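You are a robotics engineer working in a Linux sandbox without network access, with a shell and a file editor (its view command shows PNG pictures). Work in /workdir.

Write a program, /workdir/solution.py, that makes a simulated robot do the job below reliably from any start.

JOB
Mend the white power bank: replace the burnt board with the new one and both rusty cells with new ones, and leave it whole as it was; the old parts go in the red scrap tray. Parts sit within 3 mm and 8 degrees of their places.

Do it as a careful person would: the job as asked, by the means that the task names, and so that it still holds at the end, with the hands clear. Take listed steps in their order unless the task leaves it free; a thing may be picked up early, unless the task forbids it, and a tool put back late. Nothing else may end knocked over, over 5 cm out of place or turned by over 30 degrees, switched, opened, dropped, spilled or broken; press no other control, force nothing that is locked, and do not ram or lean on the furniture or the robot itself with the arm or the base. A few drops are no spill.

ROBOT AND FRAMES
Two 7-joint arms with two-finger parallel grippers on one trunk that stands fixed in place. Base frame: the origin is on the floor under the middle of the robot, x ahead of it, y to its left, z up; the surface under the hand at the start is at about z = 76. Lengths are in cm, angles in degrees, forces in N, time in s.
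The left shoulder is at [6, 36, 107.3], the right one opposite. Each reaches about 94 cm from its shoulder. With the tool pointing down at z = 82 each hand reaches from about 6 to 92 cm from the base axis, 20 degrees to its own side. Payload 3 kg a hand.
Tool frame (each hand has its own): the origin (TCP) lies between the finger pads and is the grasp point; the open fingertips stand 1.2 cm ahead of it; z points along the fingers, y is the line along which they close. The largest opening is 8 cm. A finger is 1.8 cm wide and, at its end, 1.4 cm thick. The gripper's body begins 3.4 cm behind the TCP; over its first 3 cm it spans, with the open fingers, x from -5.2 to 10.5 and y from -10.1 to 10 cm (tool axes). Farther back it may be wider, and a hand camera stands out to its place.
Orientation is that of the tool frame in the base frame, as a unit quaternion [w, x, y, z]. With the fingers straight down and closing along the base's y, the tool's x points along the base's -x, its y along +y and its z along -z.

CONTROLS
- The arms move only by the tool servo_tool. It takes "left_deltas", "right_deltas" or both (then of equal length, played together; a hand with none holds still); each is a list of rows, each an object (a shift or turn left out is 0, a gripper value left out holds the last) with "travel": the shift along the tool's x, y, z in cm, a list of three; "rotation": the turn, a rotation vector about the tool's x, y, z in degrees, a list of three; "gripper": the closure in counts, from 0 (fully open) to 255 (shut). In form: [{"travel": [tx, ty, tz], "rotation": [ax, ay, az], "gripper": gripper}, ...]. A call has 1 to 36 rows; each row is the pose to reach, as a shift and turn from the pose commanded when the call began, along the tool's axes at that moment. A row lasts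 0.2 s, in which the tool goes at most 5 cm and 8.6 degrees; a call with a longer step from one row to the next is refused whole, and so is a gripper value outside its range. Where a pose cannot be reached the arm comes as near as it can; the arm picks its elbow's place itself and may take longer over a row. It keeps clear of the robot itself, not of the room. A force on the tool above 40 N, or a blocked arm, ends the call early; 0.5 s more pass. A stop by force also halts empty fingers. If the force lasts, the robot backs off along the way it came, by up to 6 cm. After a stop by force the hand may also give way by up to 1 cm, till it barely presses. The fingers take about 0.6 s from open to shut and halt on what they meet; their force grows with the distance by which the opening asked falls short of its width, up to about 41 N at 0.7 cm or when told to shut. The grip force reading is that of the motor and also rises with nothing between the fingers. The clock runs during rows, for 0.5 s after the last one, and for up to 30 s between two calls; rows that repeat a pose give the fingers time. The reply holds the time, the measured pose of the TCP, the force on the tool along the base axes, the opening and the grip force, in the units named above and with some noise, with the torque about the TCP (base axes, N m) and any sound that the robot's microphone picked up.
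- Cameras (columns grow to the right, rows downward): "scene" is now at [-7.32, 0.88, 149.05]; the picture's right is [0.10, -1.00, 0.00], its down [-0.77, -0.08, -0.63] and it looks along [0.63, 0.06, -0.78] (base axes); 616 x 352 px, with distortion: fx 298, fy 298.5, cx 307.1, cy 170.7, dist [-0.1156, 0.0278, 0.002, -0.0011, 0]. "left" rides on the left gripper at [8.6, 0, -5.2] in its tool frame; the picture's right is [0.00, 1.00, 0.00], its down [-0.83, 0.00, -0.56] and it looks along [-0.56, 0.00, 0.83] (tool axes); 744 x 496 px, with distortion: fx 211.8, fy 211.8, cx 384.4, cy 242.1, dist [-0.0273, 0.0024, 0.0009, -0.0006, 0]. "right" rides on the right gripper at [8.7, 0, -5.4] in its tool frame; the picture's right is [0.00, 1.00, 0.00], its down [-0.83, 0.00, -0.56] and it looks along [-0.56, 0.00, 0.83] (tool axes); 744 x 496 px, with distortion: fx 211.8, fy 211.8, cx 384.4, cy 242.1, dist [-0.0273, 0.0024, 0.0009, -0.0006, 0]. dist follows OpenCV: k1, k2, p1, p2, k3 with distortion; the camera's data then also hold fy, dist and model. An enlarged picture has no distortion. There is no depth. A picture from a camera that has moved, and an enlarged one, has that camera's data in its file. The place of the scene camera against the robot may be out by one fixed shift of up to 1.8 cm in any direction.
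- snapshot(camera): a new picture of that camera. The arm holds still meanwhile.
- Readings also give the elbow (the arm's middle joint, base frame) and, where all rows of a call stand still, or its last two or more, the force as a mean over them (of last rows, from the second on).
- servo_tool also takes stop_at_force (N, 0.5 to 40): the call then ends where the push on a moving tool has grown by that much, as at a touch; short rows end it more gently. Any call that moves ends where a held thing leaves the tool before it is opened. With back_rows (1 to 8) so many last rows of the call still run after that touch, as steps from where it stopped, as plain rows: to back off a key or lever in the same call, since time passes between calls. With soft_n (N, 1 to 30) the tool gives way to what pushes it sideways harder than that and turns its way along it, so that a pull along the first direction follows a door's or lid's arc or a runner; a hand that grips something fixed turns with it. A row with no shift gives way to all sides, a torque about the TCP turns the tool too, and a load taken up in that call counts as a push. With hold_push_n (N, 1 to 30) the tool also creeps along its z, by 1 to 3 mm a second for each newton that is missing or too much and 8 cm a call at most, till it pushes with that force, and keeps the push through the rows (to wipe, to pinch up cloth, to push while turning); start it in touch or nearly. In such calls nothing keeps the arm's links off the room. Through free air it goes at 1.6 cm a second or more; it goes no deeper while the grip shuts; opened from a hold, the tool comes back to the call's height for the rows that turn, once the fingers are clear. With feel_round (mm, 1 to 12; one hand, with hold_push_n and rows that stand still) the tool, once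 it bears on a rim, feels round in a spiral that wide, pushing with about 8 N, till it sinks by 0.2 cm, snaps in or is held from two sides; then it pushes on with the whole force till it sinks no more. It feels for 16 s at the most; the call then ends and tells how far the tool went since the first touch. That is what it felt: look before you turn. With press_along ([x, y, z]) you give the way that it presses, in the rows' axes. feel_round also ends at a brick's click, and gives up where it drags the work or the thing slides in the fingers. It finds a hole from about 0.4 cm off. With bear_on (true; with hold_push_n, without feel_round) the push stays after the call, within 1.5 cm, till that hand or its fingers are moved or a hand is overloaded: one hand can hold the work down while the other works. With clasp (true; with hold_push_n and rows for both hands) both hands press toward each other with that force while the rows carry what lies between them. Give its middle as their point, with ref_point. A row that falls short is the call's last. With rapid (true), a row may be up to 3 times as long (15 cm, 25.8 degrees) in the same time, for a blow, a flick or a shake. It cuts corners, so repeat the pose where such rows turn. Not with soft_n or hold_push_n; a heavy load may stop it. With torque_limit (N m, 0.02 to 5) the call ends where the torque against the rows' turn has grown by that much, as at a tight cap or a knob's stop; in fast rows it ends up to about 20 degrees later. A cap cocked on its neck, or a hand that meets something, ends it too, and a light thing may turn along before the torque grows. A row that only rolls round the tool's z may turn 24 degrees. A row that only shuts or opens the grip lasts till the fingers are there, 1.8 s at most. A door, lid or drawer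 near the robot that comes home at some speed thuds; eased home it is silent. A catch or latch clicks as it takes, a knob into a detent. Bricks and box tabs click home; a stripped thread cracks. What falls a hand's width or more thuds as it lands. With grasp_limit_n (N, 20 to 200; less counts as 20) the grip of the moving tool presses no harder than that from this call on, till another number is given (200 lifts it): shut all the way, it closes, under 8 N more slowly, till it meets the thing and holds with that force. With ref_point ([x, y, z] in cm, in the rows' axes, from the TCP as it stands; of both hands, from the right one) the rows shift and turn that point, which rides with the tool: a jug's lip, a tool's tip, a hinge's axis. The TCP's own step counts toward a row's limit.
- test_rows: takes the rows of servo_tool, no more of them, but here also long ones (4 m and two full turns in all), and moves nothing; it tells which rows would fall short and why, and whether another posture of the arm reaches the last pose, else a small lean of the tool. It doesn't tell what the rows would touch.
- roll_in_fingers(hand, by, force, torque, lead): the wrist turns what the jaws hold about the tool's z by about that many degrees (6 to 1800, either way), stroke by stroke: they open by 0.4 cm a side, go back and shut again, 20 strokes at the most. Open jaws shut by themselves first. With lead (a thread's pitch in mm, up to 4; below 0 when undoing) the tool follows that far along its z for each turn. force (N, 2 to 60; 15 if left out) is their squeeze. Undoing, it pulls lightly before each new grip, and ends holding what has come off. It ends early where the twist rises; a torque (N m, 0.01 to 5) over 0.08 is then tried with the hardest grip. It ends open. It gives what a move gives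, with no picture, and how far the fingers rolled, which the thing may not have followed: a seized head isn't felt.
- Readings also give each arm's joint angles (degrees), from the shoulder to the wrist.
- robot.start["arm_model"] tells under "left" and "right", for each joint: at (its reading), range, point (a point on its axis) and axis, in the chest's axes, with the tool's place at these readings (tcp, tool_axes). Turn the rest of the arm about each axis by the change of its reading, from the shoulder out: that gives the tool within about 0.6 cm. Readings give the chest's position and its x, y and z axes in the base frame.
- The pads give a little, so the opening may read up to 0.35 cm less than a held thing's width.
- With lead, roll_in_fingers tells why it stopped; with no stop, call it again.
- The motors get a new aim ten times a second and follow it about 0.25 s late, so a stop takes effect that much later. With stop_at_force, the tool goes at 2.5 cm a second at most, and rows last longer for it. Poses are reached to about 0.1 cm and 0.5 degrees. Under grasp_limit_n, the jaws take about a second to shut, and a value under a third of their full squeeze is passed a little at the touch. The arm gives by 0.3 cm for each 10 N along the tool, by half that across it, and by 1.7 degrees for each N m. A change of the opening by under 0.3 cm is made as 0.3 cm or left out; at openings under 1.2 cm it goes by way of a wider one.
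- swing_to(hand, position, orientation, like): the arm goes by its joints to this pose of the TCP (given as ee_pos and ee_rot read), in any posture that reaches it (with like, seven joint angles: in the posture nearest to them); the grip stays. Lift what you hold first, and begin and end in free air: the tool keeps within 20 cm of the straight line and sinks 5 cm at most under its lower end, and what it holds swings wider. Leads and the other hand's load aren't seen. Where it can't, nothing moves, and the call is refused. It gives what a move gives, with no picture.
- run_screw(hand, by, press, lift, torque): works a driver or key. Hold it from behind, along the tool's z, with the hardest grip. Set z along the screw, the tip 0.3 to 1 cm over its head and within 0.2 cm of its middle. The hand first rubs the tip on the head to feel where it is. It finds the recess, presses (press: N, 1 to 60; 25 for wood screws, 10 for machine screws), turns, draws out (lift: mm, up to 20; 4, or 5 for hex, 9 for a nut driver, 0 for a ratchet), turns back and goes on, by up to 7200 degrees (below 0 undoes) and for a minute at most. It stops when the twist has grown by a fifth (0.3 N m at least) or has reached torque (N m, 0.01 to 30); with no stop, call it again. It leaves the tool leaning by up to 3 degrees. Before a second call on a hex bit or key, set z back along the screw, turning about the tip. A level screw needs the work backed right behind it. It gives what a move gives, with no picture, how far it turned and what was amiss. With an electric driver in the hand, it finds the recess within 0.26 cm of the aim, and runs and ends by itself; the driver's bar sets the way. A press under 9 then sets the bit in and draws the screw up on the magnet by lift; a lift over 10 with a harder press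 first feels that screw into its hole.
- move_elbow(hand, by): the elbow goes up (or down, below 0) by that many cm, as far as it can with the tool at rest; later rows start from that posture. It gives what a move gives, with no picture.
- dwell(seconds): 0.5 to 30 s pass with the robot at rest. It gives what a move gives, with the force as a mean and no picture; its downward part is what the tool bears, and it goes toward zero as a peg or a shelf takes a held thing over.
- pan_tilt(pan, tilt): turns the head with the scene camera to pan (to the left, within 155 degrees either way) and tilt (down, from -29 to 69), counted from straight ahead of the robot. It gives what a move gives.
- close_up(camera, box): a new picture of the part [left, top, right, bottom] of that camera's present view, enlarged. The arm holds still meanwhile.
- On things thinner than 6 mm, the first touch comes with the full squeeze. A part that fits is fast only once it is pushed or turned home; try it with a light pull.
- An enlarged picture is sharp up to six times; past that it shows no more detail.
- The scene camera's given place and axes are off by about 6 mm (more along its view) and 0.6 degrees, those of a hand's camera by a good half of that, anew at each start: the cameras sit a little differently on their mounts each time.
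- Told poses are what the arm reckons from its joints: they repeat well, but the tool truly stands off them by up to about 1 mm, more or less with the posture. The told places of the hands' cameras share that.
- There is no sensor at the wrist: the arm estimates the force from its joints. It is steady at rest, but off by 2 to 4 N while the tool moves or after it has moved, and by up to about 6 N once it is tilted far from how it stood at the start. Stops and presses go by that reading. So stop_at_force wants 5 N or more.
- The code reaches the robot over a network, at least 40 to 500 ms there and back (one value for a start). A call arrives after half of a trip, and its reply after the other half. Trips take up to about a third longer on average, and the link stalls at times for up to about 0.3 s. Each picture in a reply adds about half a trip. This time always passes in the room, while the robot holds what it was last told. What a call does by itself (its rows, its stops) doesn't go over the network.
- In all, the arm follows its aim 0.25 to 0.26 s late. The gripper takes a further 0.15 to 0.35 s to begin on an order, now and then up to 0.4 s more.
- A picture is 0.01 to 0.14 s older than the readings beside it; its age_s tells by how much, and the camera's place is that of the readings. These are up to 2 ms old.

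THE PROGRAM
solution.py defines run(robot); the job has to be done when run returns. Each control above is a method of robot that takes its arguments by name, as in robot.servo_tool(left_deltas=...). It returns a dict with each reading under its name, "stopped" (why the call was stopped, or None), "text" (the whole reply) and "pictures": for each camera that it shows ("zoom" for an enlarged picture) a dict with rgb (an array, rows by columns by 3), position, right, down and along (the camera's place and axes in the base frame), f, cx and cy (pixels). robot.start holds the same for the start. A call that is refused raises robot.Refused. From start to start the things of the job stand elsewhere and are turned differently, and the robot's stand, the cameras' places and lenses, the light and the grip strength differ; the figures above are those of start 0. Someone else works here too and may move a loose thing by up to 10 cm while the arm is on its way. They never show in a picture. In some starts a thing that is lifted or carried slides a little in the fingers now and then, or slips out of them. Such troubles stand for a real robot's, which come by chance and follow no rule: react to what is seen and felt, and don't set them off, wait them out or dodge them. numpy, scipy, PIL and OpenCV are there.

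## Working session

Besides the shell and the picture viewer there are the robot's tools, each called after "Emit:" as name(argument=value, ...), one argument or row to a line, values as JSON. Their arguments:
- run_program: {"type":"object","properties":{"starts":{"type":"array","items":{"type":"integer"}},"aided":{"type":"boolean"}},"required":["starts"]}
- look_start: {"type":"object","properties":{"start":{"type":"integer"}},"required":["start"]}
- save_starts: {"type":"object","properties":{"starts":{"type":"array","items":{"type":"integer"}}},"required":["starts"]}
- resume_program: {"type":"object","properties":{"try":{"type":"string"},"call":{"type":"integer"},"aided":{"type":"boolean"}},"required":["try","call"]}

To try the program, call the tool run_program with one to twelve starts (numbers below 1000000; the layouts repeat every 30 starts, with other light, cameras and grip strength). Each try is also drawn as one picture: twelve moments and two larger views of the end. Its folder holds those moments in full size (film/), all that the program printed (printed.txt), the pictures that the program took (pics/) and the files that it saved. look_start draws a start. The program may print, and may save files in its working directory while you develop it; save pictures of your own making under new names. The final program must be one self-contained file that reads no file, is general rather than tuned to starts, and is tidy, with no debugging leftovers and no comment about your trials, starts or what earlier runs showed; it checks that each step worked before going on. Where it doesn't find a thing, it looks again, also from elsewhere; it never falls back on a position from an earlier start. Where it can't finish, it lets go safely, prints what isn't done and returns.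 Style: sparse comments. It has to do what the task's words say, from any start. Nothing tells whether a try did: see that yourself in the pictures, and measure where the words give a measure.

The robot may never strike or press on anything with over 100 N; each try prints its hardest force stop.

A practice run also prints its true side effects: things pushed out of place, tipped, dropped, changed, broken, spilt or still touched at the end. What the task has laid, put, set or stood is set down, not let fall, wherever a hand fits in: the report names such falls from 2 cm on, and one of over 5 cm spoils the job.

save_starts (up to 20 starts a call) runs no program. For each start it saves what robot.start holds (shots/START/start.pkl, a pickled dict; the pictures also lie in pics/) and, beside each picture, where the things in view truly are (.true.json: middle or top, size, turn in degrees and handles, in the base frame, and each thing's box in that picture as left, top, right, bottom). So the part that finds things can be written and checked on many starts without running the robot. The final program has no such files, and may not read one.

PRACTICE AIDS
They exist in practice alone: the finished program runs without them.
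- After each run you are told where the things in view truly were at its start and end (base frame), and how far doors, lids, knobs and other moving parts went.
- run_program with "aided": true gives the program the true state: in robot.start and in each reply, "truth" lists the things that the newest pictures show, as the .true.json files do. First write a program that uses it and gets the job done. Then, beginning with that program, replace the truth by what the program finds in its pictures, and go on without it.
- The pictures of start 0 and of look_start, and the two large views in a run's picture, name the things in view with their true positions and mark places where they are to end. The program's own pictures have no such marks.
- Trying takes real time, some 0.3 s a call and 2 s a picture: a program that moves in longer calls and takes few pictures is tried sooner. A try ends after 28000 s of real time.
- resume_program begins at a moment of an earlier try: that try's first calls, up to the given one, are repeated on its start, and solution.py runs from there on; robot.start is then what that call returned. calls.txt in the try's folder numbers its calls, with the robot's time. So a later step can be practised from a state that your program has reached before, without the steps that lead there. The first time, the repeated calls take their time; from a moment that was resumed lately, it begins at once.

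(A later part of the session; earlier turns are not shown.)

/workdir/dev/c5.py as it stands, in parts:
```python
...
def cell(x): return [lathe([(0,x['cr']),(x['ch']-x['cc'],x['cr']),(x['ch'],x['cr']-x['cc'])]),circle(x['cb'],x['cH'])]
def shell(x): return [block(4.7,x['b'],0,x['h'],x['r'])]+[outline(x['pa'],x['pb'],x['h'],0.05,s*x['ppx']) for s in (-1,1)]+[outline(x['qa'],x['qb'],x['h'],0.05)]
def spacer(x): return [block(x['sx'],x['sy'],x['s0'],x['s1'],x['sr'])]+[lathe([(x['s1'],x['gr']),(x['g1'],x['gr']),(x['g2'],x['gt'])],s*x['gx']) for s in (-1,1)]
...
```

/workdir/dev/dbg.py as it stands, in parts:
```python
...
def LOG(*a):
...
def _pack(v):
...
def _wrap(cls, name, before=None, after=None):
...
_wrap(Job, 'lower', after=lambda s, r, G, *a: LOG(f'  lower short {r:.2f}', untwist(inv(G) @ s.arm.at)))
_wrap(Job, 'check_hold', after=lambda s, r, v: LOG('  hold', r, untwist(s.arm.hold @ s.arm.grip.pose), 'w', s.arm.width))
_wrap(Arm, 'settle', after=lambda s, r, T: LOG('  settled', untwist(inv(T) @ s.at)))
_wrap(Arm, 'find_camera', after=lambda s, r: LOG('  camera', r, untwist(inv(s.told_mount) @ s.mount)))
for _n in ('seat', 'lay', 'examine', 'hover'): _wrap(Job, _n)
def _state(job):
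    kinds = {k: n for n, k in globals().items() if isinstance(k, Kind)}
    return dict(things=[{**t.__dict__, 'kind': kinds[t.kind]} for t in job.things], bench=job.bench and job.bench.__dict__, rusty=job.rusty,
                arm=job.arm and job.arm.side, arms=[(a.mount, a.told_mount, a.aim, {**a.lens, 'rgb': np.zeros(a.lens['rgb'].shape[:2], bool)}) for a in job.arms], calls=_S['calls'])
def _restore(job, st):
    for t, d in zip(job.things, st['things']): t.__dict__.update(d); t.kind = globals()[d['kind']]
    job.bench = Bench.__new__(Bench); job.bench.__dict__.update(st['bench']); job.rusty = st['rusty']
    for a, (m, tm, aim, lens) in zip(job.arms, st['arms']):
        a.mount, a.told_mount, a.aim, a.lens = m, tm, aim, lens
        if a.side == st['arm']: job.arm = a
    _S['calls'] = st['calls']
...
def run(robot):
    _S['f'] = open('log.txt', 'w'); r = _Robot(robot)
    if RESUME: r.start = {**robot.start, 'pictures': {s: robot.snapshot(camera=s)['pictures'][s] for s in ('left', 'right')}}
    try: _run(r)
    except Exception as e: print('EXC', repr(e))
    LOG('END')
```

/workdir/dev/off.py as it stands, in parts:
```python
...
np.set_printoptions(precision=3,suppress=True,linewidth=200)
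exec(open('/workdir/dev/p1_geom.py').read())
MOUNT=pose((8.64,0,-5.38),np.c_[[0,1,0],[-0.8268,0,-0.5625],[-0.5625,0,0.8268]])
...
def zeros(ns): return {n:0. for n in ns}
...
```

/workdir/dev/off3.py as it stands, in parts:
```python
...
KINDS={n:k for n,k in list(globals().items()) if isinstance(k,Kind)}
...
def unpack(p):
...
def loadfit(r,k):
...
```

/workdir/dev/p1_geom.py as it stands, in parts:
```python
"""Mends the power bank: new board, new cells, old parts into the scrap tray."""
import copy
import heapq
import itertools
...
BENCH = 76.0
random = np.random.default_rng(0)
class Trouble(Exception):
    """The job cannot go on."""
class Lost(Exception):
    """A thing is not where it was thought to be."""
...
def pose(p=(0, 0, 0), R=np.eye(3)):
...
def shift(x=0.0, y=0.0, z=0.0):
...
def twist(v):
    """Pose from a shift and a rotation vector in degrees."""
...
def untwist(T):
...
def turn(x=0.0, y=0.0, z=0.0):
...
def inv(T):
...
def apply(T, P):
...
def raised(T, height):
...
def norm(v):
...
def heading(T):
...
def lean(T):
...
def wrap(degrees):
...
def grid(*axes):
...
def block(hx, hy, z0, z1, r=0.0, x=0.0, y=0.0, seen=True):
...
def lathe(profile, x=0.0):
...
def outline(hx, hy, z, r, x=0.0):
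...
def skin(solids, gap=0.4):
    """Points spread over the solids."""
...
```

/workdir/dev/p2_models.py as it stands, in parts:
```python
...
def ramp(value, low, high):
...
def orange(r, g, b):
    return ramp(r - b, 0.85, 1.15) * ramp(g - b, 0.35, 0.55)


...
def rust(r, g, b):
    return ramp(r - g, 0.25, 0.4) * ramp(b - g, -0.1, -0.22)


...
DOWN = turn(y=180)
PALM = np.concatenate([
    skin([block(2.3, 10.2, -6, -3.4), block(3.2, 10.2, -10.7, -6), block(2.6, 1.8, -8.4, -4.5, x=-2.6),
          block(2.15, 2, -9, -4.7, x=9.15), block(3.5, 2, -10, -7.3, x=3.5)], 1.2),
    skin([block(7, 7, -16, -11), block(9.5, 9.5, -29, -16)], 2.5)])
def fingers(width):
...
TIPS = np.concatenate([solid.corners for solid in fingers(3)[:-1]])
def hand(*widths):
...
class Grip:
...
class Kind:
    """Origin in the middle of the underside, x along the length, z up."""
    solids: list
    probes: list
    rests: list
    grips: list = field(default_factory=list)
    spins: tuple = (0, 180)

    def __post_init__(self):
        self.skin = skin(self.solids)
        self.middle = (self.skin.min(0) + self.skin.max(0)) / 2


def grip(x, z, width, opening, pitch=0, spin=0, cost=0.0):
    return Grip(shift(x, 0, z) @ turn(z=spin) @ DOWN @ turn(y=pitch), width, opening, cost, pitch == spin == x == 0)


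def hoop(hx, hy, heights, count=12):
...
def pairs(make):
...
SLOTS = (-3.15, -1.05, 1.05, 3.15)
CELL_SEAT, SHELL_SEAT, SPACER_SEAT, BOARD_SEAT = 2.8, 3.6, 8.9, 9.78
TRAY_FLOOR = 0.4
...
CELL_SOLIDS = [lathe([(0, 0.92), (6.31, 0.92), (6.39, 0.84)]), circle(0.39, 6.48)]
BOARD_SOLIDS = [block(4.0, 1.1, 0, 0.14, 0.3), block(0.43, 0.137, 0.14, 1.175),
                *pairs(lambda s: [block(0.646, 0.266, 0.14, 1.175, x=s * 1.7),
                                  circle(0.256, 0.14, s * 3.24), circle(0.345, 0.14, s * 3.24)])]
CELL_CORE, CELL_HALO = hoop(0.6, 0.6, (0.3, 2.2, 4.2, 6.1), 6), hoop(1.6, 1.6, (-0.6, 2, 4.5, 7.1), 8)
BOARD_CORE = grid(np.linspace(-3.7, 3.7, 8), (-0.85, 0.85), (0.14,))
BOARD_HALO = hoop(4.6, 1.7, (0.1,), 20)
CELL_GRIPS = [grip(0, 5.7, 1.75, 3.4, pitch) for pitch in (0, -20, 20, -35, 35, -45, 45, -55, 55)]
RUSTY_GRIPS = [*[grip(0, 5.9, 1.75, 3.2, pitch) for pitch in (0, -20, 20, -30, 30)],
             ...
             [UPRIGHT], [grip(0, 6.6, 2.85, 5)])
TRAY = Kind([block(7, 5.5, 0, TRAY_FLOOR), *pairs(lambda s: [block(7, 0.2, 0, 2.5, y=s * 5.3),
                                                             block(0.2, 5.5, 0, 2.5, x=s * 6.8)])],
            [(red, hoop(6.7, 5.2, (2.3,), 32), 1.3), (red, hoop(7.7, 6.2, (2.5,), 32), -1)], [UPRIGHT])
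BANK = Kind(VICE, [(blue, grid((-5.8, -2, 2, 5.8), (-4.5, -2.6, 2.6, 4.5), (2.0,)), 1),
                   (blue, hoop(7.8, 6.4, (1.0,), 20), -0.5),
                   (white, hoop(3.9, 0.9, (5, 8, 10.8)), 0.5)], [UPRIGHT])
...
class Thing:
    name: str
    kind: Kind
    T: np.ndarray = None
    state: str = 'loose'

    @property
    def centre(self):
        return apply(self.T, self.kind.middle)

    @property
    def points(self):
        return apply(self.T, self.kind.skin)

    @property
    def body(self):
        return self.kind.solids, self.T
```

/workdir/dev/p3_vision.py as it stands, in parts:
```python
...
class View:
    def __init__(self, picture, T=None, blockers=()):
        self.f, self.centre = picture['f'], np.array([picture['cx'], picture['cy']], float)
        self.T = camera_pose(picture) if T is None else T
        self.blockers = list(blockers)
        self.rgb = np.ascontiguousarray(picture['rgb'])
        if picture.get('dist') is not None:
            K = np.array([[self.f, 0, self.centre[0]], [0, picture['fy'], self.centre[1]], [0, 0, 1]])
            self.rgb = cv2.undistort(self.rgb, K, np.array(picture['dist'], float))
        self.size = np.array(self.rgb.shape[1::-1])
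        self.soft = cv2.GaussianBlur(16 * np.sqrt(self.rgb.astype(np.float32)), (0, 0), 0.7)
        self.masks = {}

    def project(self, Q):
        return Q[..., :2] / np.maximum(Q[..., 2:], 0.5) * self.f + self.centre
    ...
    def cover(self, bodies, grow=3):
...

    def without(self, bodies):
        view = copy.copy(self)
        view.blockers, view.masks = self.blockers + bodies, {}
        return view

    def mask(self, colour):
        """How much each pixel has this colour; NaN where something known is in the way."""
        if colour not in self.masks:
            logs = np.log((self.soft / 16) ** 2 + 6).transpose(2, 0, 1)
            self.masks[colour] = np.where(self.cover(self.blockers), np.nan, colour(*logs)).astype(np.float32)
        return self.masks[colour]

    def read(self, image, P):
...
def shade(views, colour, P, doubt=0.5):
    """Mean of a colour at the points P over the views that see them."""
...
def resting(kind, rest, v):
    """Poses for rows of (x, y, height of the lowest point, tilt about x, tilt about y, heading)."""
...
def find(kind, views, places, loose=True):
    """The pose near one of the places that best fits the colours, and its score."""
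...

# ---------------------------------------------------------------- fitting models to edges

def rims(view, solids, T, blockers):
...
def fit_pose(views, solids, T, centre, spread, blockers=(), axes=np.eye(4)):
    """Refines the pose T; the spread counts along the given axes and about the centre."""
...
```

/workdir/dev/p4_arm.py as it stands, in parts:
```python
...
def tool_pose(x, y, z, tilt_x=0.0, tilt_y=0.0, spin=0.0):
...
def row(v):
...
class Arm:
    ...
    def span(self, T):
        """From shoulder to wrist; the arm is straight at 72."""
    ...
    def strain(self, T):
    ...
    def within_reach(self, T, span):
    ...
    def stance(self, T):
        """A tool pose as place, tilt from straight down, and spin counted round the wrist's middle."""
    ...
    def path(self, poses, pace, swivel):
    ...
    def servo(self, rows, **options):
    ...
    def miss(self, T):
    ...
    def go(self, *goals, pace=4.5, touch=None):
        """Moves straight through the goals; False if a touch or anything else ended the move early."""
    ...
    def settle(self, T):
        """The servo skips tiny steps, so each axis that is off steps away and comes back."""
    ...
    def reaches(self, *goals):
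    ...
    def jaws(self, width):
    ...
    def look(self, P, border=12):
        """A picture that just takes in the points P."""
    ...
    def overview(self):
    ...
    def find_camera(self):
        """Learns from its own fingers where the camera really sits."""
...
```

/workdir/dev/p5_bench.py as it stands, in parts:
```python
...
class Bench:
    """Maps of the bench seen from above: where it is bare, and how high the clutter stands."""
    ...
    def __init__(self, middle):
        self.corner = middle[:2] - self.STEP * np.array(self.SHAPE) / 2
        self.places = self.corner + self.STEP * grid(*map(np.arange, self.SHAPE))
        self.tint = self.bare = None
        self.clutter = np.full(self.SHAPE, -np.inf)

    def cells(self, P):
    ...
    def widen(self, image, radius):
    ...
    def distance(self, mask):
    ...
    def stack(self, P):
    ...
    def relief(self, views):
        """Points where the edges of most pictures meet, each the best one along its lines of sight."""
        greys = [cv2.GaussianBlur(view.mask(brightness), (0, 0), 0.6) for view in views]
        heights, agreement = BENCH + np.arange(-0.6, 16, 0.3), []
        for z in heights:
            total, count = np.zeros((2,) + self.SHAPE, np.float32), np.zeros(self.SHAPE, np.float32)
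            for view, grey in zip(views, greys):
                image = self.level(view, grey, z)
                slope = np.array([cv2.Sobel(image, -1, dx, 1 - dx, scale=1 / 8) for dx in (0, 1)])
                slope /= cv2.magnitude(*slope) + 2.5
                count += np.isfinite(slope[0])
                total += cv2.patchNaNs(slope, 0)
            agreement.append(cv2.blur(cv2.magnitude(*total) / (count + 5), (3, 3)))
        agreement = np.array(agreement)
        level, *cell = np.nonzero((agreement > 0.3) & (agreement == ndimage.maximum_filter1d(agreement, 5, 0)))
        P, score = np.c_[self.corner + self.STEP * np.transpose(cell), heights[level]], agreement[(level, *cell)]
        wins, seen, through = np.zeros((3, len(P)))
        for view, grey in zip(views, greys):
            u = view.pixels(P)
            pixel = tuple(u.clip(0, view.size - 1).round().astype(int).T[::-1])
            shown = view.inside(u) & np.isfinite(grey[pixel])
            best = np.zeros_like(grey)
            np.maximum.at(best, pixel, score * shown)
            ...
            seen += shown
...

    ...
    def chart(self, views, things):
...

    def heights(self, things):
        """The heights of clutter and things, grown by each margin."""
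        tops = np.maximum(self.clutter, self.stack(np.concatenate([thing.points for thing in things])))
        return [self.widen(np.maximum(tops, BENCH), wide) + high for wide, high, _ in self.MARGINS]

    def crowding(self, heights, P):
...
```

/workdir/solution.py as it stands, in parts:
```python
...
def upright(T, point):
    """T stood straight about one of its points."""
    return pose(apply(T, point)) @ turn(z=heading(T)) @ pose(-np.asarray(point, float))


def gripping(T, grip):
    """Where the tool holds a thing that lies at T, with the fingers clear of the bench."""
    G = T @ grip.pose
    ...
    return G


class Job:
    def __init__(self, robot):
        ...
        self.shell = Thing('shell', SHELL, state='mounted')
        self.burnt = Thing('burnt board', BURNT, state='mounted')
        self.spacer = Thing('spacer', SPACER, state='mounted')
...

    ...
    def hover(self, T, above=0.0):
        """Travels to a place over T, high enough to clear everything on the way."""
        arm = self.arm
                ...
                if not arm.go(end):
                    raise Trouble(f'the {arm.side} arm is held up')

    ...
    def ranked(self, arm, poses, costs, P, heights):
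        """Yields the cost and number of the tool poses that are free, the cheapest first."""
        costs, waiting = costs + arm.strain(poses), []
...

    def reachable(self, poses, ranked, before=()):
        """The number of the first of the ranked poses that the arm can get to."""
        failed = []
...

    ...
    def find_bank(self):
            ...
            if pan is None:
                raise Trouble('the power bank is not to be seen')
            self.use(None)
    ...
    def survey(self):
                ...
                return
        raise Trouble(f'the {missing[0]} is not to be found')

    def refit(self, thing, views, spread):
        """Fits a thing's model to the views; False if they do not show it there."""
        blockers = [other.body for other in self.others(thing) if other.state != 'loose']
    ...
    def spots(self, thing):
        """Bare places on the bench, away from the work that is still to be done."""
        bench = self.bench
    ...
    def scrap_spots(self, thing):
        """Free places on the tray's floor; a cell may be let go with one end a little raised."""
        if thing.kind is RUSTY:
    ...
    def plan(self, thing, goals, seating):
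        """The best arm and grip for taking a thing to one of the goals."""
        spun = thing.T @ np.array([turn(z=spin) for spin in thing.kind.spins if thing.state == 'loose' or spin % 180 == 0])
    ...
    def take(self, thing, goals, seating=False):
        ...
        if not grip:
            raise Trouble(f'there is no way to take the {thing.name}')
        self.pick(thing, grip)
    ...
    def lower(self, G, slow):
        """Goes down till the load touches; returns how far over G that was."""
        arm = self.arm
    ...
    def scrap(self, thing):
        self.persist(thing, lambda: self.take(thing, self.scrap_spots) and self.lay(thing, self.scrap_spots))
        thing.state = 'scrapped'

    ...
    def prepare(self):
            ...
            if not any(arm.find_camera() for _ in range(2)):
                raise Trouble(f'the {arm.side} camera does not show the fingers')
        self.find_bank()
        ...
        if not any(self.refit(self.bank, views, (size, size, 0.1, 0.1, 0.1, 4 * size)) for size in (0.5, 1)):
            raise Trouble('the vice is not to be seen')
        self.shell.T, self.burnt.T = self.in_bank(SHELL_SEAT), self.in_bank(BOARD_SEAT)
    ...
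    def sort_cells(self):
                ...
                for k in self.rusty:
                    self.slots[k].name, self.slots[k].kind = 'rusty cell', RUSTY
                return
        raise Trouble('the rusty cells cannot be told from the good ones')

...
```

View /workdir/pics/m.png

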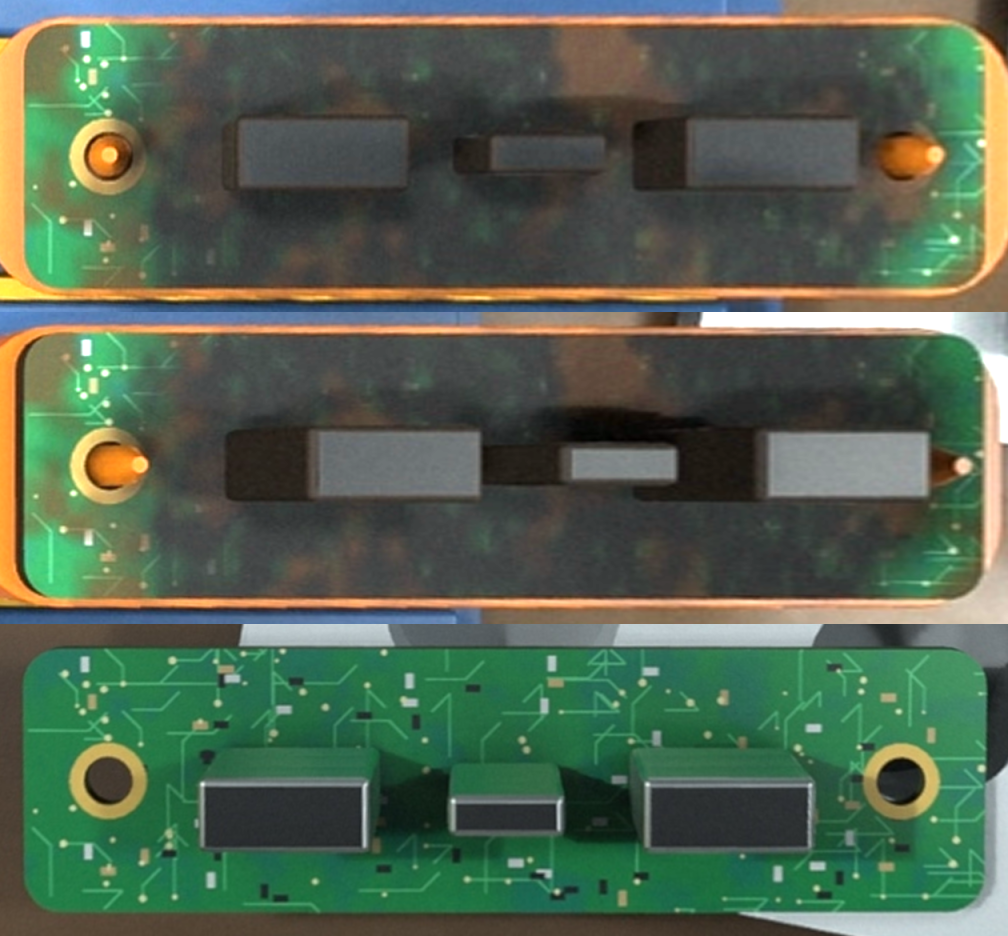

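```bash
cd /workdir && mkdir -p dev/v1 && cp dev/p*.py dev/dbg.py dev/v1/ && python - <<'E'
import re
def sub(path, a, b):
    s=open(path).read(); assert s.count(a)==1,(path,a,s.count(a)); open(path,'w').write(s.replace(a,b))
p='dev/p2_models.py'
sub(p,'''    grips: list = field(default_factory=list)
    spins: tuple = (0, 180)
''','''    grips: list = field(default_factory=list)
    entry: float = 0.0  # how far over its seat it first meets the bank
    spins: tuple = (0,)
''')
sub(p,'''def grip(x, z, width, opening, pitch=0, spin=0, cost=0.0):
    return Grip(shift(x, 0, z) @ turn(z=spin) @ DOWN @ turn(y=pitch), width, opening, cost, pitch == spin == x == 0)
''','''def grips(z, width, opening, pitches=(0,), spins=(0, 180), xs=(0,), cost=0.0):
    return [Grip(shift(x, 0, z) @ turn(z=spin) @ DOWN @ turn(y=pitch), width, opening, cost,
                 pitch == spin % 180 == x == 0) for x, spin, pitch in itertools.product(xs, spins, pitches)]
''')
s=open(p).read()
a=s.index('CELL_GRIPS ='); b=s.index('TRAY = Kind')
s=s[:a]+'''WAIST_GRIPS = grips(3.2, 1.75, 3.4, (-110, -90, -70, 70, 90, 110), (0,))
BOARD_GRIPS = [*grips(1.6, 0.24, 1.6), *grips(1.6, 0.5, 1.8, (0, -15, 15), xs=(-1.7, 1.7), cost=1),
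               *grips(1.72, 0.5, 1.8, (-30, 30), xs=(-1.7, 1.7), cost=1),
               *grips(1.6, 4.65, 6, (0, -15, 15), (90, 270), cost=2), *grips(1.72, 4.65, 6, (-30, 30), (90, 270), cost=2)]
UPRIGHT, LYING, ROUND = turn(), turn(y=90), tuple(range(0, 360, 15))

CELL = Kind(CELL_SOLIDS, [(green, CELL_CORE, 1.5), (green, CELL_HALO, -1)], [UPRIGHT, LYING],
            grips(5.7, 1.75, 3.4, (0, -20, 20, -35, 35, -45, 45, -55, 55), (0,)) + WAIST_GRIPS, 1.3, ROUND)
RUSTY = Kind(CELL_SOLIDS, [(rust, CELL_CORE, 1.8), (rust, CELL_HALO, -1)], [UPRIGHT, LYING],
             grips(5.9, 1.75, 3.2, (0, -20, 20, -30, 30), (0,)) + WAIST_GRIPS, 1.3, ROUND)
BOARD = Kind(BOARD_SOLIDS, [(green, BOARD_CORE, 1.3), (green, BOARD_HALO, -0.7),
                            (green, grid((-2, -1.4, 1.4, 2), (0,), (1.17,)), -0.3)], [UPRIGHT], BOARD_GRIPS, 0.6)
BURNT = Kind(BOARD_SOLIDS, [(dark, BOARD_CORE, 1.6), (dark, BOARD_HALO, -1)], [UPRIGHT], BOARD_GRIPS, 0.6)
SPACER = Kind([block(4.335, 1.18, 0, 0.88, 0.7),
               *pairs(lambda s: [lathe([(0.88, 0.165), (1.22, 0.165), (1.48, 0.08)], s * 3.24)])],
              [(orange, hoop(3.9, 0.9, (0.2, 0.7)), 1.3), (orange, hoop(5, 1.9, (0.4,), 20), -1)],
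              [UPRIGHT], grips(1.35, 2.3, 4), 0.4)
SHELL = Kind([block(4.7, 1.455, 0, 7.69, 0.91), outline(0.425, 0.136, 7.69, 0.05),
              *pairs(lambda s: [outline(0.636, 0.266, 7.69, 0.05, s * 1.7)])],
             [(white, hoop(4.2, 1.1, (0.4, 3.8, 7.3)), 1.8), (white, hoop(5.5, 2.3, (-0.8, 3.8, 8.5)), -1)],
             [UPRIGHT], grips(6.6, 2.85, 5), 7.4)
'''+s[b:]
s=s.replace('''    kind: Kind
    T: np.ndarray = None
    state: str = 'loose'
''','''    kind: Kind
    state: str = 'loose'  # or mounted, held, scrapped
    seat: np.ndarray = None  # in the bank's frame
    T: np.ndarray = None
    oriented: bool = True  # whether it is known which end is which
''')
s=s.replace("ramp(r - b, 0.85, 1.15) * ramp(g - b, 0.35, 0.55)","ramp(r - b, 0.62, 0.85) * ramp(g - b, 0.3, 0.45)")
s=s.replace("ramp(r - g, 0.25, 0.4) * ramp(b - g, -0.1, -0.22)","ramp(r - b, 0.35, 0.55) * ramp(b - g, -0.1, -0.22)")
open(p,'w').write(s)

p='dev/p3_vision.py'
sub(p,'''        self.masks = {}

    def project''','''        self.masks, self.weight = {}, 1.0

    def project''')
sub(p,'''    def without(self, bodies):
        view = copy.copy(self)
        view.blockers, view.masks = self.blockers + bodies, {}
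        return view

    def mask(self, colour):
        """How much each pixel has this colour; NaN where something known is in the way."""
        if colour not in self.masks:
            logs = np.log((self.soft / 16) ** 2 + 6).transpose(2, 0, 1)
            self.masks[colour] = np.where(self.cover(self.blockers), np.nan, colour(*logs)).astype(np.float32)
        return self.masks[colour]
''','''    def logs(self):
        return np.log((self.soft / 16) ** 2 + 6)

    def without(self, bodies, earlier=()):
        """The view with the bodies blanked out, and with what an earlier view from the same place showed."""
        view = copy.copy(self)
        view.blockers, view.masks = self.blockers + bodies, {}
        for other in earlier:
            if norm(untwist(inv(other.T) @ self.T)) < 1:
                lens = np.array([[self.f, 0, self.centre[0]], [0, self.f, self.centre[1]], [0, 0, 1]])
                warp = lens @ (inv(self.T) @ other.T)[:3, :3] @ np.linalg.inv(lens)
                change = cv2.GaussianBlur(self.logs() - cv2.warpPerspective(other.logs(), warp, self.size), (0, 0), 1)
                change -= np.median(change, (0, 1))
                view.weight = np.maximum(ramp(np.ptp(change, axis=2), 0.12, 0.24), ramp(abs(change[..., 1]), 0.3, 0.5))
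        return view

    def mask(self, colour):
        """How much each pixel has this colour; NaN where something known is in the way."""
        if colour not in self.masks:
            shown = self.weight * colour(*self.logs().transpose(2, 0, 1))
            self.masks[colour] = np.where(self.cover(self.blockers), np.nan, shown).astype(np.float32)
        return self.masks[colour]
''')
s=open(p).read()
s=s.replace('''# ---------------------------------------------------------------- fitting models to edges
''','''def traces(view, T):
    """What tells a board's ends apart: the fine print on its face, less what looks the same both ways round."""
    P = grid(np.linspace(-3.85, 3.85, 193), np.linspace(-1, 1, 51), (0.14,)).reshape(193, 51, 3)
    face = view.read(view.mask(brightness), apply(T, P))
    face = cv2.GaussianBlur(face, (0, 0), 1) - cv2.GaussianBlur(face, (0, 0), 2.5)
    return np.nan_to_num(face - face[::-1, ::-1]) * (abs(P[..., 1]) > 0.5) * (abs(P[..., 0]) > 2.7)


def agreement(old, new):
    """From -1, the other way round, to 1, the same way round."""
    scores = cv2.matchTemplate(np.pad(new, 1), old, cv2.TM_CCORR_NORMED)
    return scores.max() + scores.min()


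# ---------------------------------------------------------------- fitting models to edges
''')
open(p,'w').write(s)

p='dev/p5_bench.py'
sub(p,'''    def heights(self, things):
        """The heights of clutter and things, grown by each margin."""
        tops = np.maximum(self.clutter, self.stack(np.concatenate([thing.points for thing in things])))
        return [self.widen(np.maximum(tops, BENCH), wide) + high for wide, high, _ in self.MARGINS]
''','''    def heights(self, P):
        """The heights of the clutter and the points P, grown by each margin."""
        tops = np.maximum(self.clutter, self.stack(P)).clip(0)
        return [(self.widen(tops, wide) + high).clip(BENCH + 0.1) for wide, high, _ in self.MARGINS]
''')
s=open(p).read().replace('agreement','accord'); open(p,'w').write(s)
E
cat > dev/p6_job.py <<'E'


# ---------------------------------------------------------------- the job

SURVEY = ((-7, 30), (4, 24), (-3, 16), (8, 11), (-8, 5), (2, -1))
LIKE, SHARE = 0.95, 0.5
CRUISE = BENCH + 8.7


def upright(T, point):
    """T stood straight about one of its points."""
    return pose(apply(T, point)) @ turn(z=heading(T)) @ pose(-np.asarray(point, float))


def gripping(T, grip):
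    """Where the tool holds a thing that lies at T, with the fingers clear of the bench."""
    G = T @ grip.pose
    lowest = (G[..., 2, :3] @ TIPS.T).min(-1) + G[..., 2, 3]
    G[..., 2, 3] += (BENCH + 0.2 - lowest).clip(0, 0.9)
    return G


def apart(A, B, length, angle):
    v = untwist(inv(A) @ B)
    return norm(v[:3]) > length or norm(v[3:]) > angle


class Job:
    def __init__(self, robot):
        self.robot = robot
        self.arms = [Arm(robot, side) for side in ('right', 'left')]
        self.arm = self.bench = self.old_traces = None
        self.bank = Thing('power bank', BANK, 'mounted', shift())
        self.shell = Thing('shell', SHELL, 'mounted', shift(z=SHELL_SEAT))
        self.burnt = Thing('burnt board', BURNT, 'mounted', shift(z=BOARD_SEAT))
        self.spacer = Thing('spacer', SPACER, 'mounted', shift(z=SPACER_SEAT))
        self.slots = [Thing('cell', CELL, 'mounted', shift(x, 0, CELL_SEAT)) for x in SLOTS]
        self.tray = Thing('scrap tray', TRAY)
        self.cells = [Thing('new cell', CELL) for _ in range(2)]
        self.board = Thing('new board', BOARD, seat=self.burnt.seat)
        self.things = [self.bank, self.shell, self.burnt, self.spacer, *self.slots, self.tray, *self.cells, self.board]
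        self.rusty, self.first_views, self.litter = [], [], np.zeros((0, 3))

    def others(self, *without):
        return [thing for thing in self.things if thing.T is not None and thing not in without]

    def at_bank(self, thing):
        return norm(thing.centre[:2] - self.bank.T[:2, 3]) < 4.5

    def heights(self, *without):
        P = [thing.points for thing in self.others(*without)]
        if self.tray.T is not None:
            P.append(apply(self.tray.T, self.litter))
        return self.bench.heights(np.concatenate(P))

    # ------------------------------------------------------------ moving about

    def use(self, arm):
        for other in self.arms:
            if other is not arm and other.miss(other.rest) > 1:
                self.arm = other
                self.hover(other.rest)
        self.arm = arm

    def hover(self, T, above=0.0):
        """Travels to a place over T, high enough to clear everything on the way."""
        arm = self.arm
        T, lift = raised(T, above), BENCH
        if self.bench:
            P = hand(arm.width)
            if arm.load:
                P = np.r_[P, apply(arm.hold, arm.load.kind.skin)]
            tops = self.heights(arm.load)[-1] + 0.7
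            if norm((T - arm.aim)[:2, 3]) > 7:
                tops = tops.clip(CRUISE)
            for step in [arm.aim, *arm.path([arm.aim, T], 1.5, 8)]:
                Q = apply(step, P)
                lift = max(lift, step[2, 3] + (tops[self.bench.cells(Q)] - Q[:, 2]).max())
        ends = [raised(end, max(0, min(lift, 108) - end[2, 3])) for end in (arm.aim, T)]
        if arm.elbow[2] < 112:
            arm.read(self.robot.move_elbow(hand=arm.side, by=10))
        for end in ends:
            if arm.miss(end) > 0.3 and not arm.go(end):
                self.check_grip()
                if not arm.go(end):
                    raise Trouble(f'the {arm.side} arm is held up')

    def stand_over(self, point, height, spin):
        """Brings the hand to where its camera looks down on the point."""
        T = tool_pose(*point[:2], point[2] + height, spin=spin)
        self.hover(self.arm.within_reach(T @ shift(x=height / 5 - 7.5), 68))

    def ranked(self, arm, poses, costs, P, heights):
        """Yields the cost and number of the tool poses that are free, the cheapest first."""
        costs, waiting = costs + arm.strain(poses), []
        for k in np.argsort(costs)[:np.isfinite(costs).sum()]:
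            while waiting and waiting[0][0] <= costs[k]:
                yield heapq.heappop(waiting)
            cost = costs[k] + self.bench.crowding(heights, apply(poses[k], P))
            if np.isfinite(cost):
                heapq.heappush(waiting, (cost, k))
        yield from sorted(waiting)

    def reachable(self, poses, ranked, before=()):
        """The number of the first of the ranked poses that the arm can get to."""
        failed = []
        for _, k in ranked:
            if all(apart(poses[k], T, 8, 25) for T in failed):
                if self.arm.reaches(*before, raised(poses[k], 10), poses[k]):
                    return k
                failed.append(poses[k])
            if len(failed) == 4:
                break
        return None

    # ------------------------------------------------------------ finding things

    def find_bank(self):
        views = [View(picture) for picture in self.robot.start['pictures'].values()]
        for pan, tilt in ((0, 50), (25, 45), (-25, 45), (0, 62), (None, None)):
            score, self.bank.T = find(BANK, views, grid(np.arange(25., 90), np.arange(-45., 45)), loose=False)
            if score > 0.8:
                return
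            if pan is None:
                raise Trouble('the power bank is not to be seen')
            self.use(None)
            self.robot.pan_tilt(pan=pan, tilt=tilt)
            views = [View(self.robot.snapshot(camera='scene')['pictures']['scene'])]

    def overviews(self, jitter):
        views, middle = [], self.bench.middle if self.bench else self.bank.T[:2, 3]
        for arm in sorted(self.arms, key=lambda arm: arm is not self.arm):
            self.use(arm)
            if not arm.load and arm.width < 7.5:
                arm.jaws(8)
            for k, (dx, dy) in enumerate(SURVEY):
                x, y = middle + [dx + arm.sign, dy * arm.sign] + random.uniform(-jitter, jitter, 2)
                self.hover(arm.within_reach(tool_pose(x, y, 104 + 3 * (k % 2)), 66))
                views.append(arm.overview())
        self.use(next((arm for arm in self.arms if arm.load), self.arm))
        return views

    def masked(self, thing, views):
        """The views without the other things; a part out of the bank can only be where the bench has changed."""
        bodies = [other.body for other in self.others(thing) if other is not self.tray]
        earlier = self.first_views if thing.kind in (SHELL, SPACER, BURNT, RUSTY) else ()
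        return [view.without(bodies, earlier) for view in views]

    def spot(self, thing, views, before):
        places = self.bench.places[::3]
        if thing.kind in (BURNT, RUSTY) and self.tray.T is not None:
            local = apply(inv(self.tray.T), np.c_[places, np.full(len(places), BENCH)])
            places = places[(abs(local[:, :2]) > (7, 5.5)).any(1)]
        score, T = find(thing.kind, self.masked(thing, views), places, thing.kind is not TRAY)
        if score > LIKE:
            turned = before is not None and lean(T) < 45 and T[:3, 0] @ before[:3, 0] < 0
            thing.T = T @ turn(z=180 * turned)
            thing.oriented = thing.kind is not BOARD and not (thing.kind is CELL and lean(T) > 45)

    def survey(self, lost=None):
        """Looks over the whole bench with both hands, and finds the loose things that are not where they were."""
        views, loose = [], [thing for thing in self.things if thing.state == 'loose']
        before = [thing.T for thing in loose]
        for jitter in (0, 4, 0, 7):
            newest = self.overviews(jitter)
            views = views[-len(newest):] + newest
            if not self.bench:
                self.bench, self.first_views = Bench(self.bank.T[:2, 3]), newest
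                self.bank.T = find(BANK, views, self.bank.T[:2, 3] + grid((-1, 0, 1), (-1, 0, 1)), loose=False)[1]
                self.shell.T = self.bank.T @ self.shell.seat
            for thing in loose:
                if thing is lost or thing.T is None or likeness(thing.kind, newest, thing.T[None])[0] < 0.7:
                    thing.T = lost = None if thing is lost else lost
                    thing.T = None
            for thing, T in zip(loose, before):
                if thing.T is None:
                    self.spot(thing, views, T)
            missing = [thing.name for thing in loose if thing.T is None]
            if not missing:
                self.bench.chart(newest, self.others(self.arm.load))
                return
        raise Trouble(f'the {missing[0]} is not to be found')

    def refit(self, thing, views, spread):
        """Fits a thing's model to the views; False if they do not show it there."""
        blockers = [other.body for other in self.others(thing) if other.state != 'loose']
        T, share = fit_pose(views, thing.kind.solids, thing.T, thing.centre, spread, blockers, thing.T)
        if share > SHARE:
            step = T @ inv(thing.T)
            for other in self.others():
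                if other is thing or thing is self.bank and other.state == 'mounted':
                    other.T = step @ other.T
        return share > SHARE

    def sight_bank(self, *parts):
        """Takes the bank's place anew, as this arm in this posture sees it."""
        view = self.arm.look(np.concatenate([apply(self.bank.T, hoop(5.3, 3.3, (3.2,)))] + [p.points for p in parts]), 5)
        self.check_hold(view)
        if not any(self.refit(self.bank, [view], (size, size, 0.05, 0.1, 0.1, 3 * size)) for size in (0.1, 0.5)):
            raise Lost(self.bank)
        return view

    def overlook_bank(self):
        """A view of the bank from across its row of cells."""
        if not (self.arm and self.arm.load):
            self.use(min(self.arms, key=lambda arm: arm.span(self.bank.T @ shift(z=20) @ DOWN)))
        self.hover(tool_pose(*self.bank.T[:2, 3], 96, spin=heading(self.bank.T) % 180 - 90 + self.arm.middle / 3))
        view = self.arm.look(np.r_[self.bank.points, apply(self.bank.T @ self.shell.seat, SHELL.skin)])
        if not any(self.refit(self.bank, [view], (size, size, 0.1, 0.1, 0.1, 4 * size)) for size in (0.5, 1)):
            raise Trouble('the vice is not to be seen')
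        return view

    def examine(self, thing, grip):
        """Finds a loose thing's exact pose from straight above and from over the grip; returns the views."""
        arm, views = self.arm, []
        for back in (6, 0):
            G = gripping(thing.T, grip)
            self.hover(arm.within_reach(pose(-back * G[:3, 0] * [1, 1, 0]) @ raised(G, 4), 69))
            views.append(arm.look(thing.points, 25))
            if not any(self.refit(thing, views, size * np.repeat((1, 10), 3)) for size in (0.4, 0.8)):
                raise Lost(thing)
        return views

    def choices(self, thing):
        """The poses of a thing that look alike and count alike."""
        T = thing.T
        if thing.kind.spins is ROUND and lean(T) > 45:
            T = T @ turn(z=np.degrees(np.arctan2(T[2, 1], T[2, 0])))
        if thing.state == 'mounted':
            return T @ np.array([turn(z=spin) for spin in thing.kind.spins if spin % 180 == 0])
        return T @ np.array([turn(z=spin) for spin in thing.kind.spins])

    def orient(self, thing):
        """Finds out which end is which: a board by its traces, a lying cell by its button."""
        poses = self.choices(thing)
        options = [(cost, arm, grip, T) for arm in self.arms for grip in thing.kind.grips
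                   for cost, T in zip(arm.strain(gripping(poses, grip)) + 2 * grip.cost, poses)]
        _, arm, grip, thing.T = min(options, key=lambda option: option[0])
        self.use(arm)
        views = self.examine(thing, grip)
        if thing.kind is BOARD:
            if agreement(self.old_traces, traces(views[0], thing.T)) < 0:
                thing.T = thing.T @ turn(z=180)
        elif not self.button_up(thing, views[1]):
            thing.T = thing.T @ shift(z=6.39) @ turn(y=180)
        thing.oriented = True

    def button_up(self, thing, view):
        near = apply(inv(thing.T), view.T[:3, 3])[2] > 3.2
        ring = shade([view], green, apply(thing.T, hoop(0.6, 0.6, (6.39 * near,)))[None]).mean()
        return (ring > 0.5) == near

    def check_tray(self):
        """Maps what lies in the tray; returns by how many square centimetres that has grown."""
        self.stand_over(self.tray.centre, 14, self.arm.stance(self.arm.aim)[5])
        view = self.arm.look(self.tray.points, 20)
        if not any(self.refit(self.tray, [view], (size, size, 0.1, 0.1, 0.1, 4 * size)) for size in (0.4, 1)):
            raise Lost(self.tray)
        P = grid(np.arange(-25, 26) / 4, np.arange(-19, 20) / 4, (TRAY_FLOOR + 0.8,))
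        taken = view.read(view.mask(red), apply(self.tray.T, P).reshape(51, 39, 3)) < 0.4
        before, self.litter = len(self.litter), P[ndimage.binary_opening(taken, np.ones((3, 3))).ravel()] + (0, 0, 1.1)
        return (len(self.litter) - before) / 16

    # ------------------------------------------------------------ places to put things

    def spots(self, thing, rest=UPRIGHT):
        """Bare places on the bench, away from the work that is still to be done."""
        bench, middle = self.bench, self.bank.T[:2, 3]
        tops = self.heights(thing)[-1]
        room = bench.distance(~bench.bare | (tops > BENCH + 0.5))
        tall = bench.distance(tops > BENCH + 4)
        places = grid(np.arange(-20, 12, 2), np.arange(-34, 35, 2)) + middle
        radius = norm(apply(rest, thing.kind.skin - thing.kind.middle)[:, :2]).max()
        places = places[room[bench.cells(places)] > radius + 1.5]
        costs = norm(places - middle) / 12 + (11 - tall[bench.cells(places)]).clip(0) / 3
        for other in self.others(thing):
            if other.state == 'loose':
                costs += ((20 if other is self.tray else 16) - norm(places - other.centre[:2])).clip(0) / 3
        spins = np.arange(0, 360, 30)
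        wanted, weight = (180, 1) if rest is LYING else (heading(self.bank.T), thing.kind.spins is not ROUND)
        v = np.c_[np.repeat(places, len(spins), 0), np.zeros((len(places) * len(spins), 3)), np.tile(spins, len(places))]
        return resting(thing.kind, rest, v), (costs[:, None] + weight * (wrap(spins - wanted) / 60) ** 2).ravel()

    def scrap_spots(self, thing):
        """Free places on the tray's floor; a cell may be let go with one end a little raised."""
        rests = [(UPRIGHT, 0)]
        if thing.kind is RUSTY:
            rests = [(turn(y=side * (90 - slope)), slope / 10) for side in (-1, 1) for slope in (0, 12, 22, 30)]
        v = grid(np.arange(-4.5, 5, 1.5), (-3.3, -1.7, 0, 1.7, 3.3), (TRAY_FLOOR,), (0,), (0,), range(0, 360, 15))
        tops = self.heights(thing)[1]
        poses, costs = [], []
        for rest, cost in rests:
            T = shift(*self.tray.T[:2, 3]) @ turn(z=heading(self.tray.T)) @ resting(thing.kind, rest, v)
            P = thing.kind.skin[::5] @ T[:, :3, :3].transpose(0, 2, 1) + T[:, None, :3, 3]
            free = tops[self.bench.cells(P)].max(0) < BENCH + TRAY_FLOOR + 0.4
            poses.append(T[free])
            costs.append(cost + (4 - norm(v[free, :2])).clip(0) / 6)
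        return np.concatenate(poses), np.concatenate(costs)

    def seats(self, thing):
        poses = [self.bank.T @ thing.seat @ turn(z=spin) for spin in thing.kind.spins if spin % 180 == 0]
        return np.array(poses), np.zeros(len(poses))

    # ------------------------------------------------------------ picking up

    def plan(self, thing, goals):
        """The best arm and grip for taking a thing to one of the goals."""
        spun, (poses, costs), heights = self.choices(thing), goals(thing), self.heights(thing)
        seating, options = goals == self.seats, []
        for arm, grip in itertools.product(self.arms, thing.kind.grips):
            if seating and not grip.exact or thing.state == 'mounted' and grip in WAIST_GRIPS:
                continue
            takes = gripping(spun, grip)
            take = list(self.ranked(arm, takes, 0, PALM if self.at_bank(thing) else grip.hand, heights))
            if take:
                puts = poses @ inv(spun[take[0][1]]) @ takes[take[0][1]]
                put = list(itertools.islice(self.ranked(arm, puts, costs, PALM if seating else grip.hand, heights), 40))
                if put:
                    cost = grip.cost + take[0][0] + put[0][0] + 0.5 * (arm is not self.arm)
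                    options.append((cost, arm, grip, takes, take, puts, put))
        for _, arm, grip, takes, take, puts, put in sorted(options, key=lambda option: option[0])[:8]:
            self.use(arm)
            k = self.reachable(takes, take)
            if k is not None and self.reachable(puts, put, [raised(takes[k], 10)]) is not None:
                thing.T = spun[k]
                return grip
        return None

    def pick(self, thing, grip):
        arm = self.arm
        arm.jaws(grip.opening)
        if thing.state == 'mounted':
            self.hover(gripping(thing.T, grip), 4)
            self.sight_bank(thing)
        else:
            self.examine(thing, grip)
        if lean(thing.T) < 2.5:
            thing.T = upright(thing.T, grip.pose[:3, 3])
        G = gripping(thing.T, grip)
        self.hover(G, 4)
        if not arm.go(G, touch=7) and not arm.go(G, pace=0.2, touch=7):
            arm.go(raised(G, 4), pace=1)
            raise Lost(thing)
        if arm.miss(G) > 0.12:
            arm.settle(G)
        arm.jaws(0)
        if abs(arm.width - grip.width) > 0.1 + 0.08 * grip.width:
            arm.jaws(grip.opening)
            arm.go(raised(G, 4), pace=1)
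            raise Lost(thing)
        arm.hold = twist(untwist(inv(arm.at) @ thing.T @ grip.pose) * [1, 0, 1, 0, 1, 0]) @ inv(grip.pose)
        arm.load, arm.grip, thing.state = thing, grip, 'held'
        arm.go(raised(arm.aim, 1 + thing.kind.entry if self.at_bank(thing) else 1.5), pace=0.5)
        self.check_grip()

    def check_grip(self):
        arm = self.arm
        if arm.load and arm.width < arm.grip.width / 2:
            raise Lost(self.let_go())

    def check_hold(self, view):
        """Measures how the load, if there is one, sits in the fingers; True if it has not moved there."""
        arm, thing, before = self.arm, self.arm.load, self.arm.hold
        if not thing:
            return True
        self.check_grip()
        fits = [fit_pose([view], thing.kind.solids, arm.at @ arm.hold, arm.at[:3, 3], spread, axes=arm.at)
                for spread in ((0.05, 0.03, 0.05, 0.2, 0.5, 0.3), (0.4, 0.03, 0.5, 0.2, 6, 0.3))]
        T, share = fits[int(fits[1][1] > fits[0][1] + 0.08)]
        if share > SHARE:
            thing.T, arm.hold = T, inv(arm.at) @ T
        return not apart(inv(before), inv(arm.hold), 0.3, 3)

    def let_go(self):
        arm, thing = self.arm, self.arm.load
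        arm.load, thing.state = None, 'loose'
        arm.jaws(arm.grip.opening)
        return thing

    def take(self, thing, goals):
        """Picks a thing up; one that cannot be taken as the goal needs it is laid somewhere better instead."""
        if self.arm.load is thing:
            return True
        if not thing.oriented:
            self.orient(thing)
        for target in [goals] + [functools.partial(self.spots, rest=rest) for rest in thing.kind.rests]:
            grip = self.plan(thing, target)
            if grip:
                self.pick(thing, grip)
                if target is not goals:
                    self.lay(thing, target)
                return target is goals
        raise Trouble(f'there is no way to take the {thing.name}')

    # ------------------------------------------------------------ putting down

    def choose(self, thing, goals):
        arm = self.arm
        poses, costs = goals(thing)
        puts, P = poses @ inv(arm.hold), PALM if goals == self.seats else arm.grip.hand
        k = self.reachable(puts, self.ranked(arm, puts, costs, P, self.heights(thing)))
        return None if k is None else poses[k]

    def lower(self, G, slow):
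        """Goes down till the load touches; returns how far over G that was."""
        arm = self.arm
        there = raised(arm.aim, G[2, 3] - arm.at[2, 3])
        if arm.at[2, 3] < G[2, 3] + slow or arm.go(raised(there, slow), touch=7):
            arm.go(raised(there, -0.4), pace=0.1, touch=6)
        self.check_grip()
        return arm.at[2, 3] - G[2, 3]

    def lay(self, thing, goals):
        arm, scrapping = self.arm, goals == self.scrap_spots
        self.hover(arm.aim)
        self.check_hold(arm.look(thing.points, 25))
        for _ in range(4):
            goal = self.choose(thing, goals)
            if goal is None:
                return False
            self.hover(goal @ inv(arm.hold), 3)
            if scrapping:
                before, view = self.tray.T, arm.look(self.tray.points, 20)
                if not self.refit(self.tray, [view], (0.2, 0.2, 0.05, 0.1, 0.1, 1)) or apart(before, self.tray.T, 0.4, 2):
                    self.check_tray()
                    continue
            if not self.check_hold(arm.look(thing.points, 25)):
                continue
            G = goal @ inv(arm.hold)
            arm.go(raised(G, arm.at[2, 3] - G[2, 3]))
            if self.lower(G, 0.6) < 0.4:
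                self.let_go()
                arm.go(raised(arm.aim, 4), pace=1)
                if scrapping:
                    self.write_off(thing)
                elif not self.refit(thing, [arm.look(thing.points, 25)], (0.2, 0.2, 0.1, 1, 1, 2)):
                    raise Lost(thing)
                return True
            arm.go(raised(arm.aim, 3), pace=1)
            self.survey()
        return False

    def write_off(self, thing):
        if self.check_tray() < 3:
            raise Lost(thing)
        thing.state, thing.T = 'scrapped', None

    def seat(self, thing):
        """Lowers a held part into its seat in the bank."""
        arm, entry = self.arm, thing.kind.entry
        goal = self.choose(thing, self.seats)
        if goal is None:
            self.lay(thing, self.spots)
            return False
        seat = inv(self.bank.T) @ goal
        self.hover(goal @ inv(arm.hold), entry + 1)
        self.check_hold(arm.look(thing.points, 25))
        for height in (entry + 0.9, entry + 0.6):
            G = raised(goal, height) @ inv(arm.hold)
            arm.go(raised(G, arm.at[2, 3] - G[2, 3]))
            arm.go(G, touch=7)
            view = self.sight_bank(thing)
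            goal = self.bank.T @ seat
            if thing is self.board:
                self.refit(self.spacer, [view], (0.06, 0.06, 0.02, 0.2, 0.2, 0.4))
            if thing in (self.board, self.shell):
                goal[:2] = upright(self.spacer.T, (0, 0, 0.9))[:2]
        G = goal @ inv(arm.hold)
        arm.settle(raised(G, arm.at[2, 3] - G[2, 3]))
        slack = 0.5 if thing is self.shell else 0.2
        if self.lower(G, entry + 0.3) > slack:
            arm.servo([row(np.zeros(6))] * 3, hold_push_n=10, feel_round=3)
            self.check_grip()
        if arm.at[2, 3] - G[2, 3] > slack:
            arm.go(raised(G, entry + 1), pace=0.5)
            return False
        self.let_go()
        thing.state = 'mounted'
        arm.go(raised(arm.aim, 4), pace=1)
        if not self.seated(thing, self.sight_bank(thing)):
            raise Lost(thing)
        return True

    def seated(self, thing, view):
        """Whether the view shows the part in its seat."""
        before = thing.T
        thing.T = seat = min(self.seats(thing)[0], key=lambda T: norm(untwist(inv(T) @ before)))
        colour, core, _ = thing.kind.probes[0]
        top = apply(seat, core[core[:, 2] == core[:, 2].max()])
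        there = shade([view], colour, top[None]).mean() > 0.3 and self.refit(thing, [view], (0.1, 0.1, 0.06, 0.5, 0.5, 1))
        thing.state = 'mounted' if there and not apart(seat, thing.T, 0.3, 4) else 'loose'
        if not there:
            thing.T = before
        return thing.state == 'mounted'

    # ------------------------------------------------------------ the steps

    def recover(self, thing):
        """Looks for a thing in its seat, in the tray if it is scrap, and then all over the bench."""
        if thing is self.bank or self.at_bank(thing):
            view = self.overlook_bank()
            if thing is self.bank or thing.seat is not None and self.seated(thing, view):
                return
        if thing.kind in (BURNT, RUSTY) and self.check_tray() >= 3:
            thing.state, thing.T = 'scrapped', None
        else:
            self.survey(thing)

    def persist(self, what, attempt):
        lost = []
        for _ in range(12):
            try:
                while lost:
                    self.recover(lost[-1])
                    lost.pop()
                if attempt():
                    return
            except Lost as error:
                lost += [thing for thing in error.args if thing not in lost]
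        raise Trouble(f'{what} went wrong again and again')

    def park(self, thing):
        self.persist(f'taking off the {thing.name}', lambda: thing.state == 'loose' and not self.at_bank(thing)
                     or self.take(thing, self.spots) and self.lay(thing, self.spots))

    def scrap(self, thing):
        self.persist(f'scrapping the {thing.name}', lambda: thing.state == 'scrapped' or (
            self.take(thing, self.scrap_spots) and (self.lay(thing, self.scrap_spots) or self.lay(thing, self.spots) and False)))

    def mount(self, thing):
        self.persist(f'fitting the {thing.name}', lambda: thing.state == 'mounted'
                     or self.take(thing, self.seats) and self.seat(thing))

    def prepare(self):
        for arm in self.arms:
            if not any(arm.find_camera() for _ in range(2)):
                raise Trouble(f'the {arm.side} camera does not show the fingers')
        self.find_bank()
        self.survey()
        self.persist('looking into the tray', lambda: self.check_tray() is not None)
        self.overlook_bank()
        for thing in self.things:
            if thing.state == 'mounted':
                thing.T = self.bank.T @ thing.seat

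    def study_board(self):
        self.stand_over(self.burnt.centre, 4, heading(self.bank.T) % 180 - 90)
        views = [self.arm.look(self.burnt.points, 25)]
        if not self.refit(self.burnt, views, (0.15, 0.15, 0.05, 0.3, 0.3, 1)):
            raise Trouble('the burnt board is not to be seen')
        self.old_traces = traces(views[0], self.burnt.T)

    def sort_cells(self):
        views = []
        for spin in (0, self.arm.middle / 3, self.arm.middle):
            self.stand_over(apply(self.bank.T, (0, 0, 9.2)), 8, spin)
            views.append(self.arm.look(np.concatenate([cell.points for cell in self.slots]), 20))
            fresh = [shade(views, green, apply(cell.T, hoop(0.62, 0.62, (6.39,)))[None]).mean() for cell in self.slots]
            order = np.argsort(fresh)
            if fresh[order[2]] > fresh[order[1]] + 0.4:
                self.rusty = [self.slots[k] for k in sorted(order[:2])]
                for old, new in zip(self.rusty, self.cells):
                    old.name, old.kind, new.seat = 'rusty cell', RUSTY, old.seat
                return
        raise Trouble('the rusty cells cannot be told from the good ones')

    def press_shell(self):
        arm = self.arm
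        arm.jaws(0)
        for force in (25, 30):
            top = tool_pose(*apply(self.bank.T, (0, 0, SHELL_SEAT + 7.69 + 1.22)), spin=arm.stance(arm.aim)[5])
            self.hover(top, 2)
            self.lower(top, 1)
            arm.servo([row(np.zeros(6))] * 10, hold_push_n=force)
            snapped, proud = 'snap' in arm.text, arm.at[2, 3] - top[2, 3]
            arm.go(raised(top, 4), pace=1)
            if snapped:
                return
        if proud > 0.15:
            raise Trouble('the shell does not snap home')

    def steps(self):
        return [('finding the parts', self.prepare),
                ('taking the shell off', lambda: self.park(self.shell)),
                ('looking at the burnt board', self.study_board),
                ('scrapping the burnt board', lambda: self.scrap(self.burnt)),
                ('taking the spacer off', lambda: self.park(self.spacer)),
                ('finding the rusty cells', self.sort_cells),
                ('scrapping the first rusty cell', lambda: self.scrap(self.rusty[0])),
                ('scrapping the second rusty cell', lambda: self.scrap(self.rusty[1])),
                ('fitting the first new cell', lambda: self.mount(self.cells[0])),
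                ('fitting the second new cell', lambda: self.mount(self.cells[1])),
                ('putting the spacer back', lambda: self.mount(self.spacer)),
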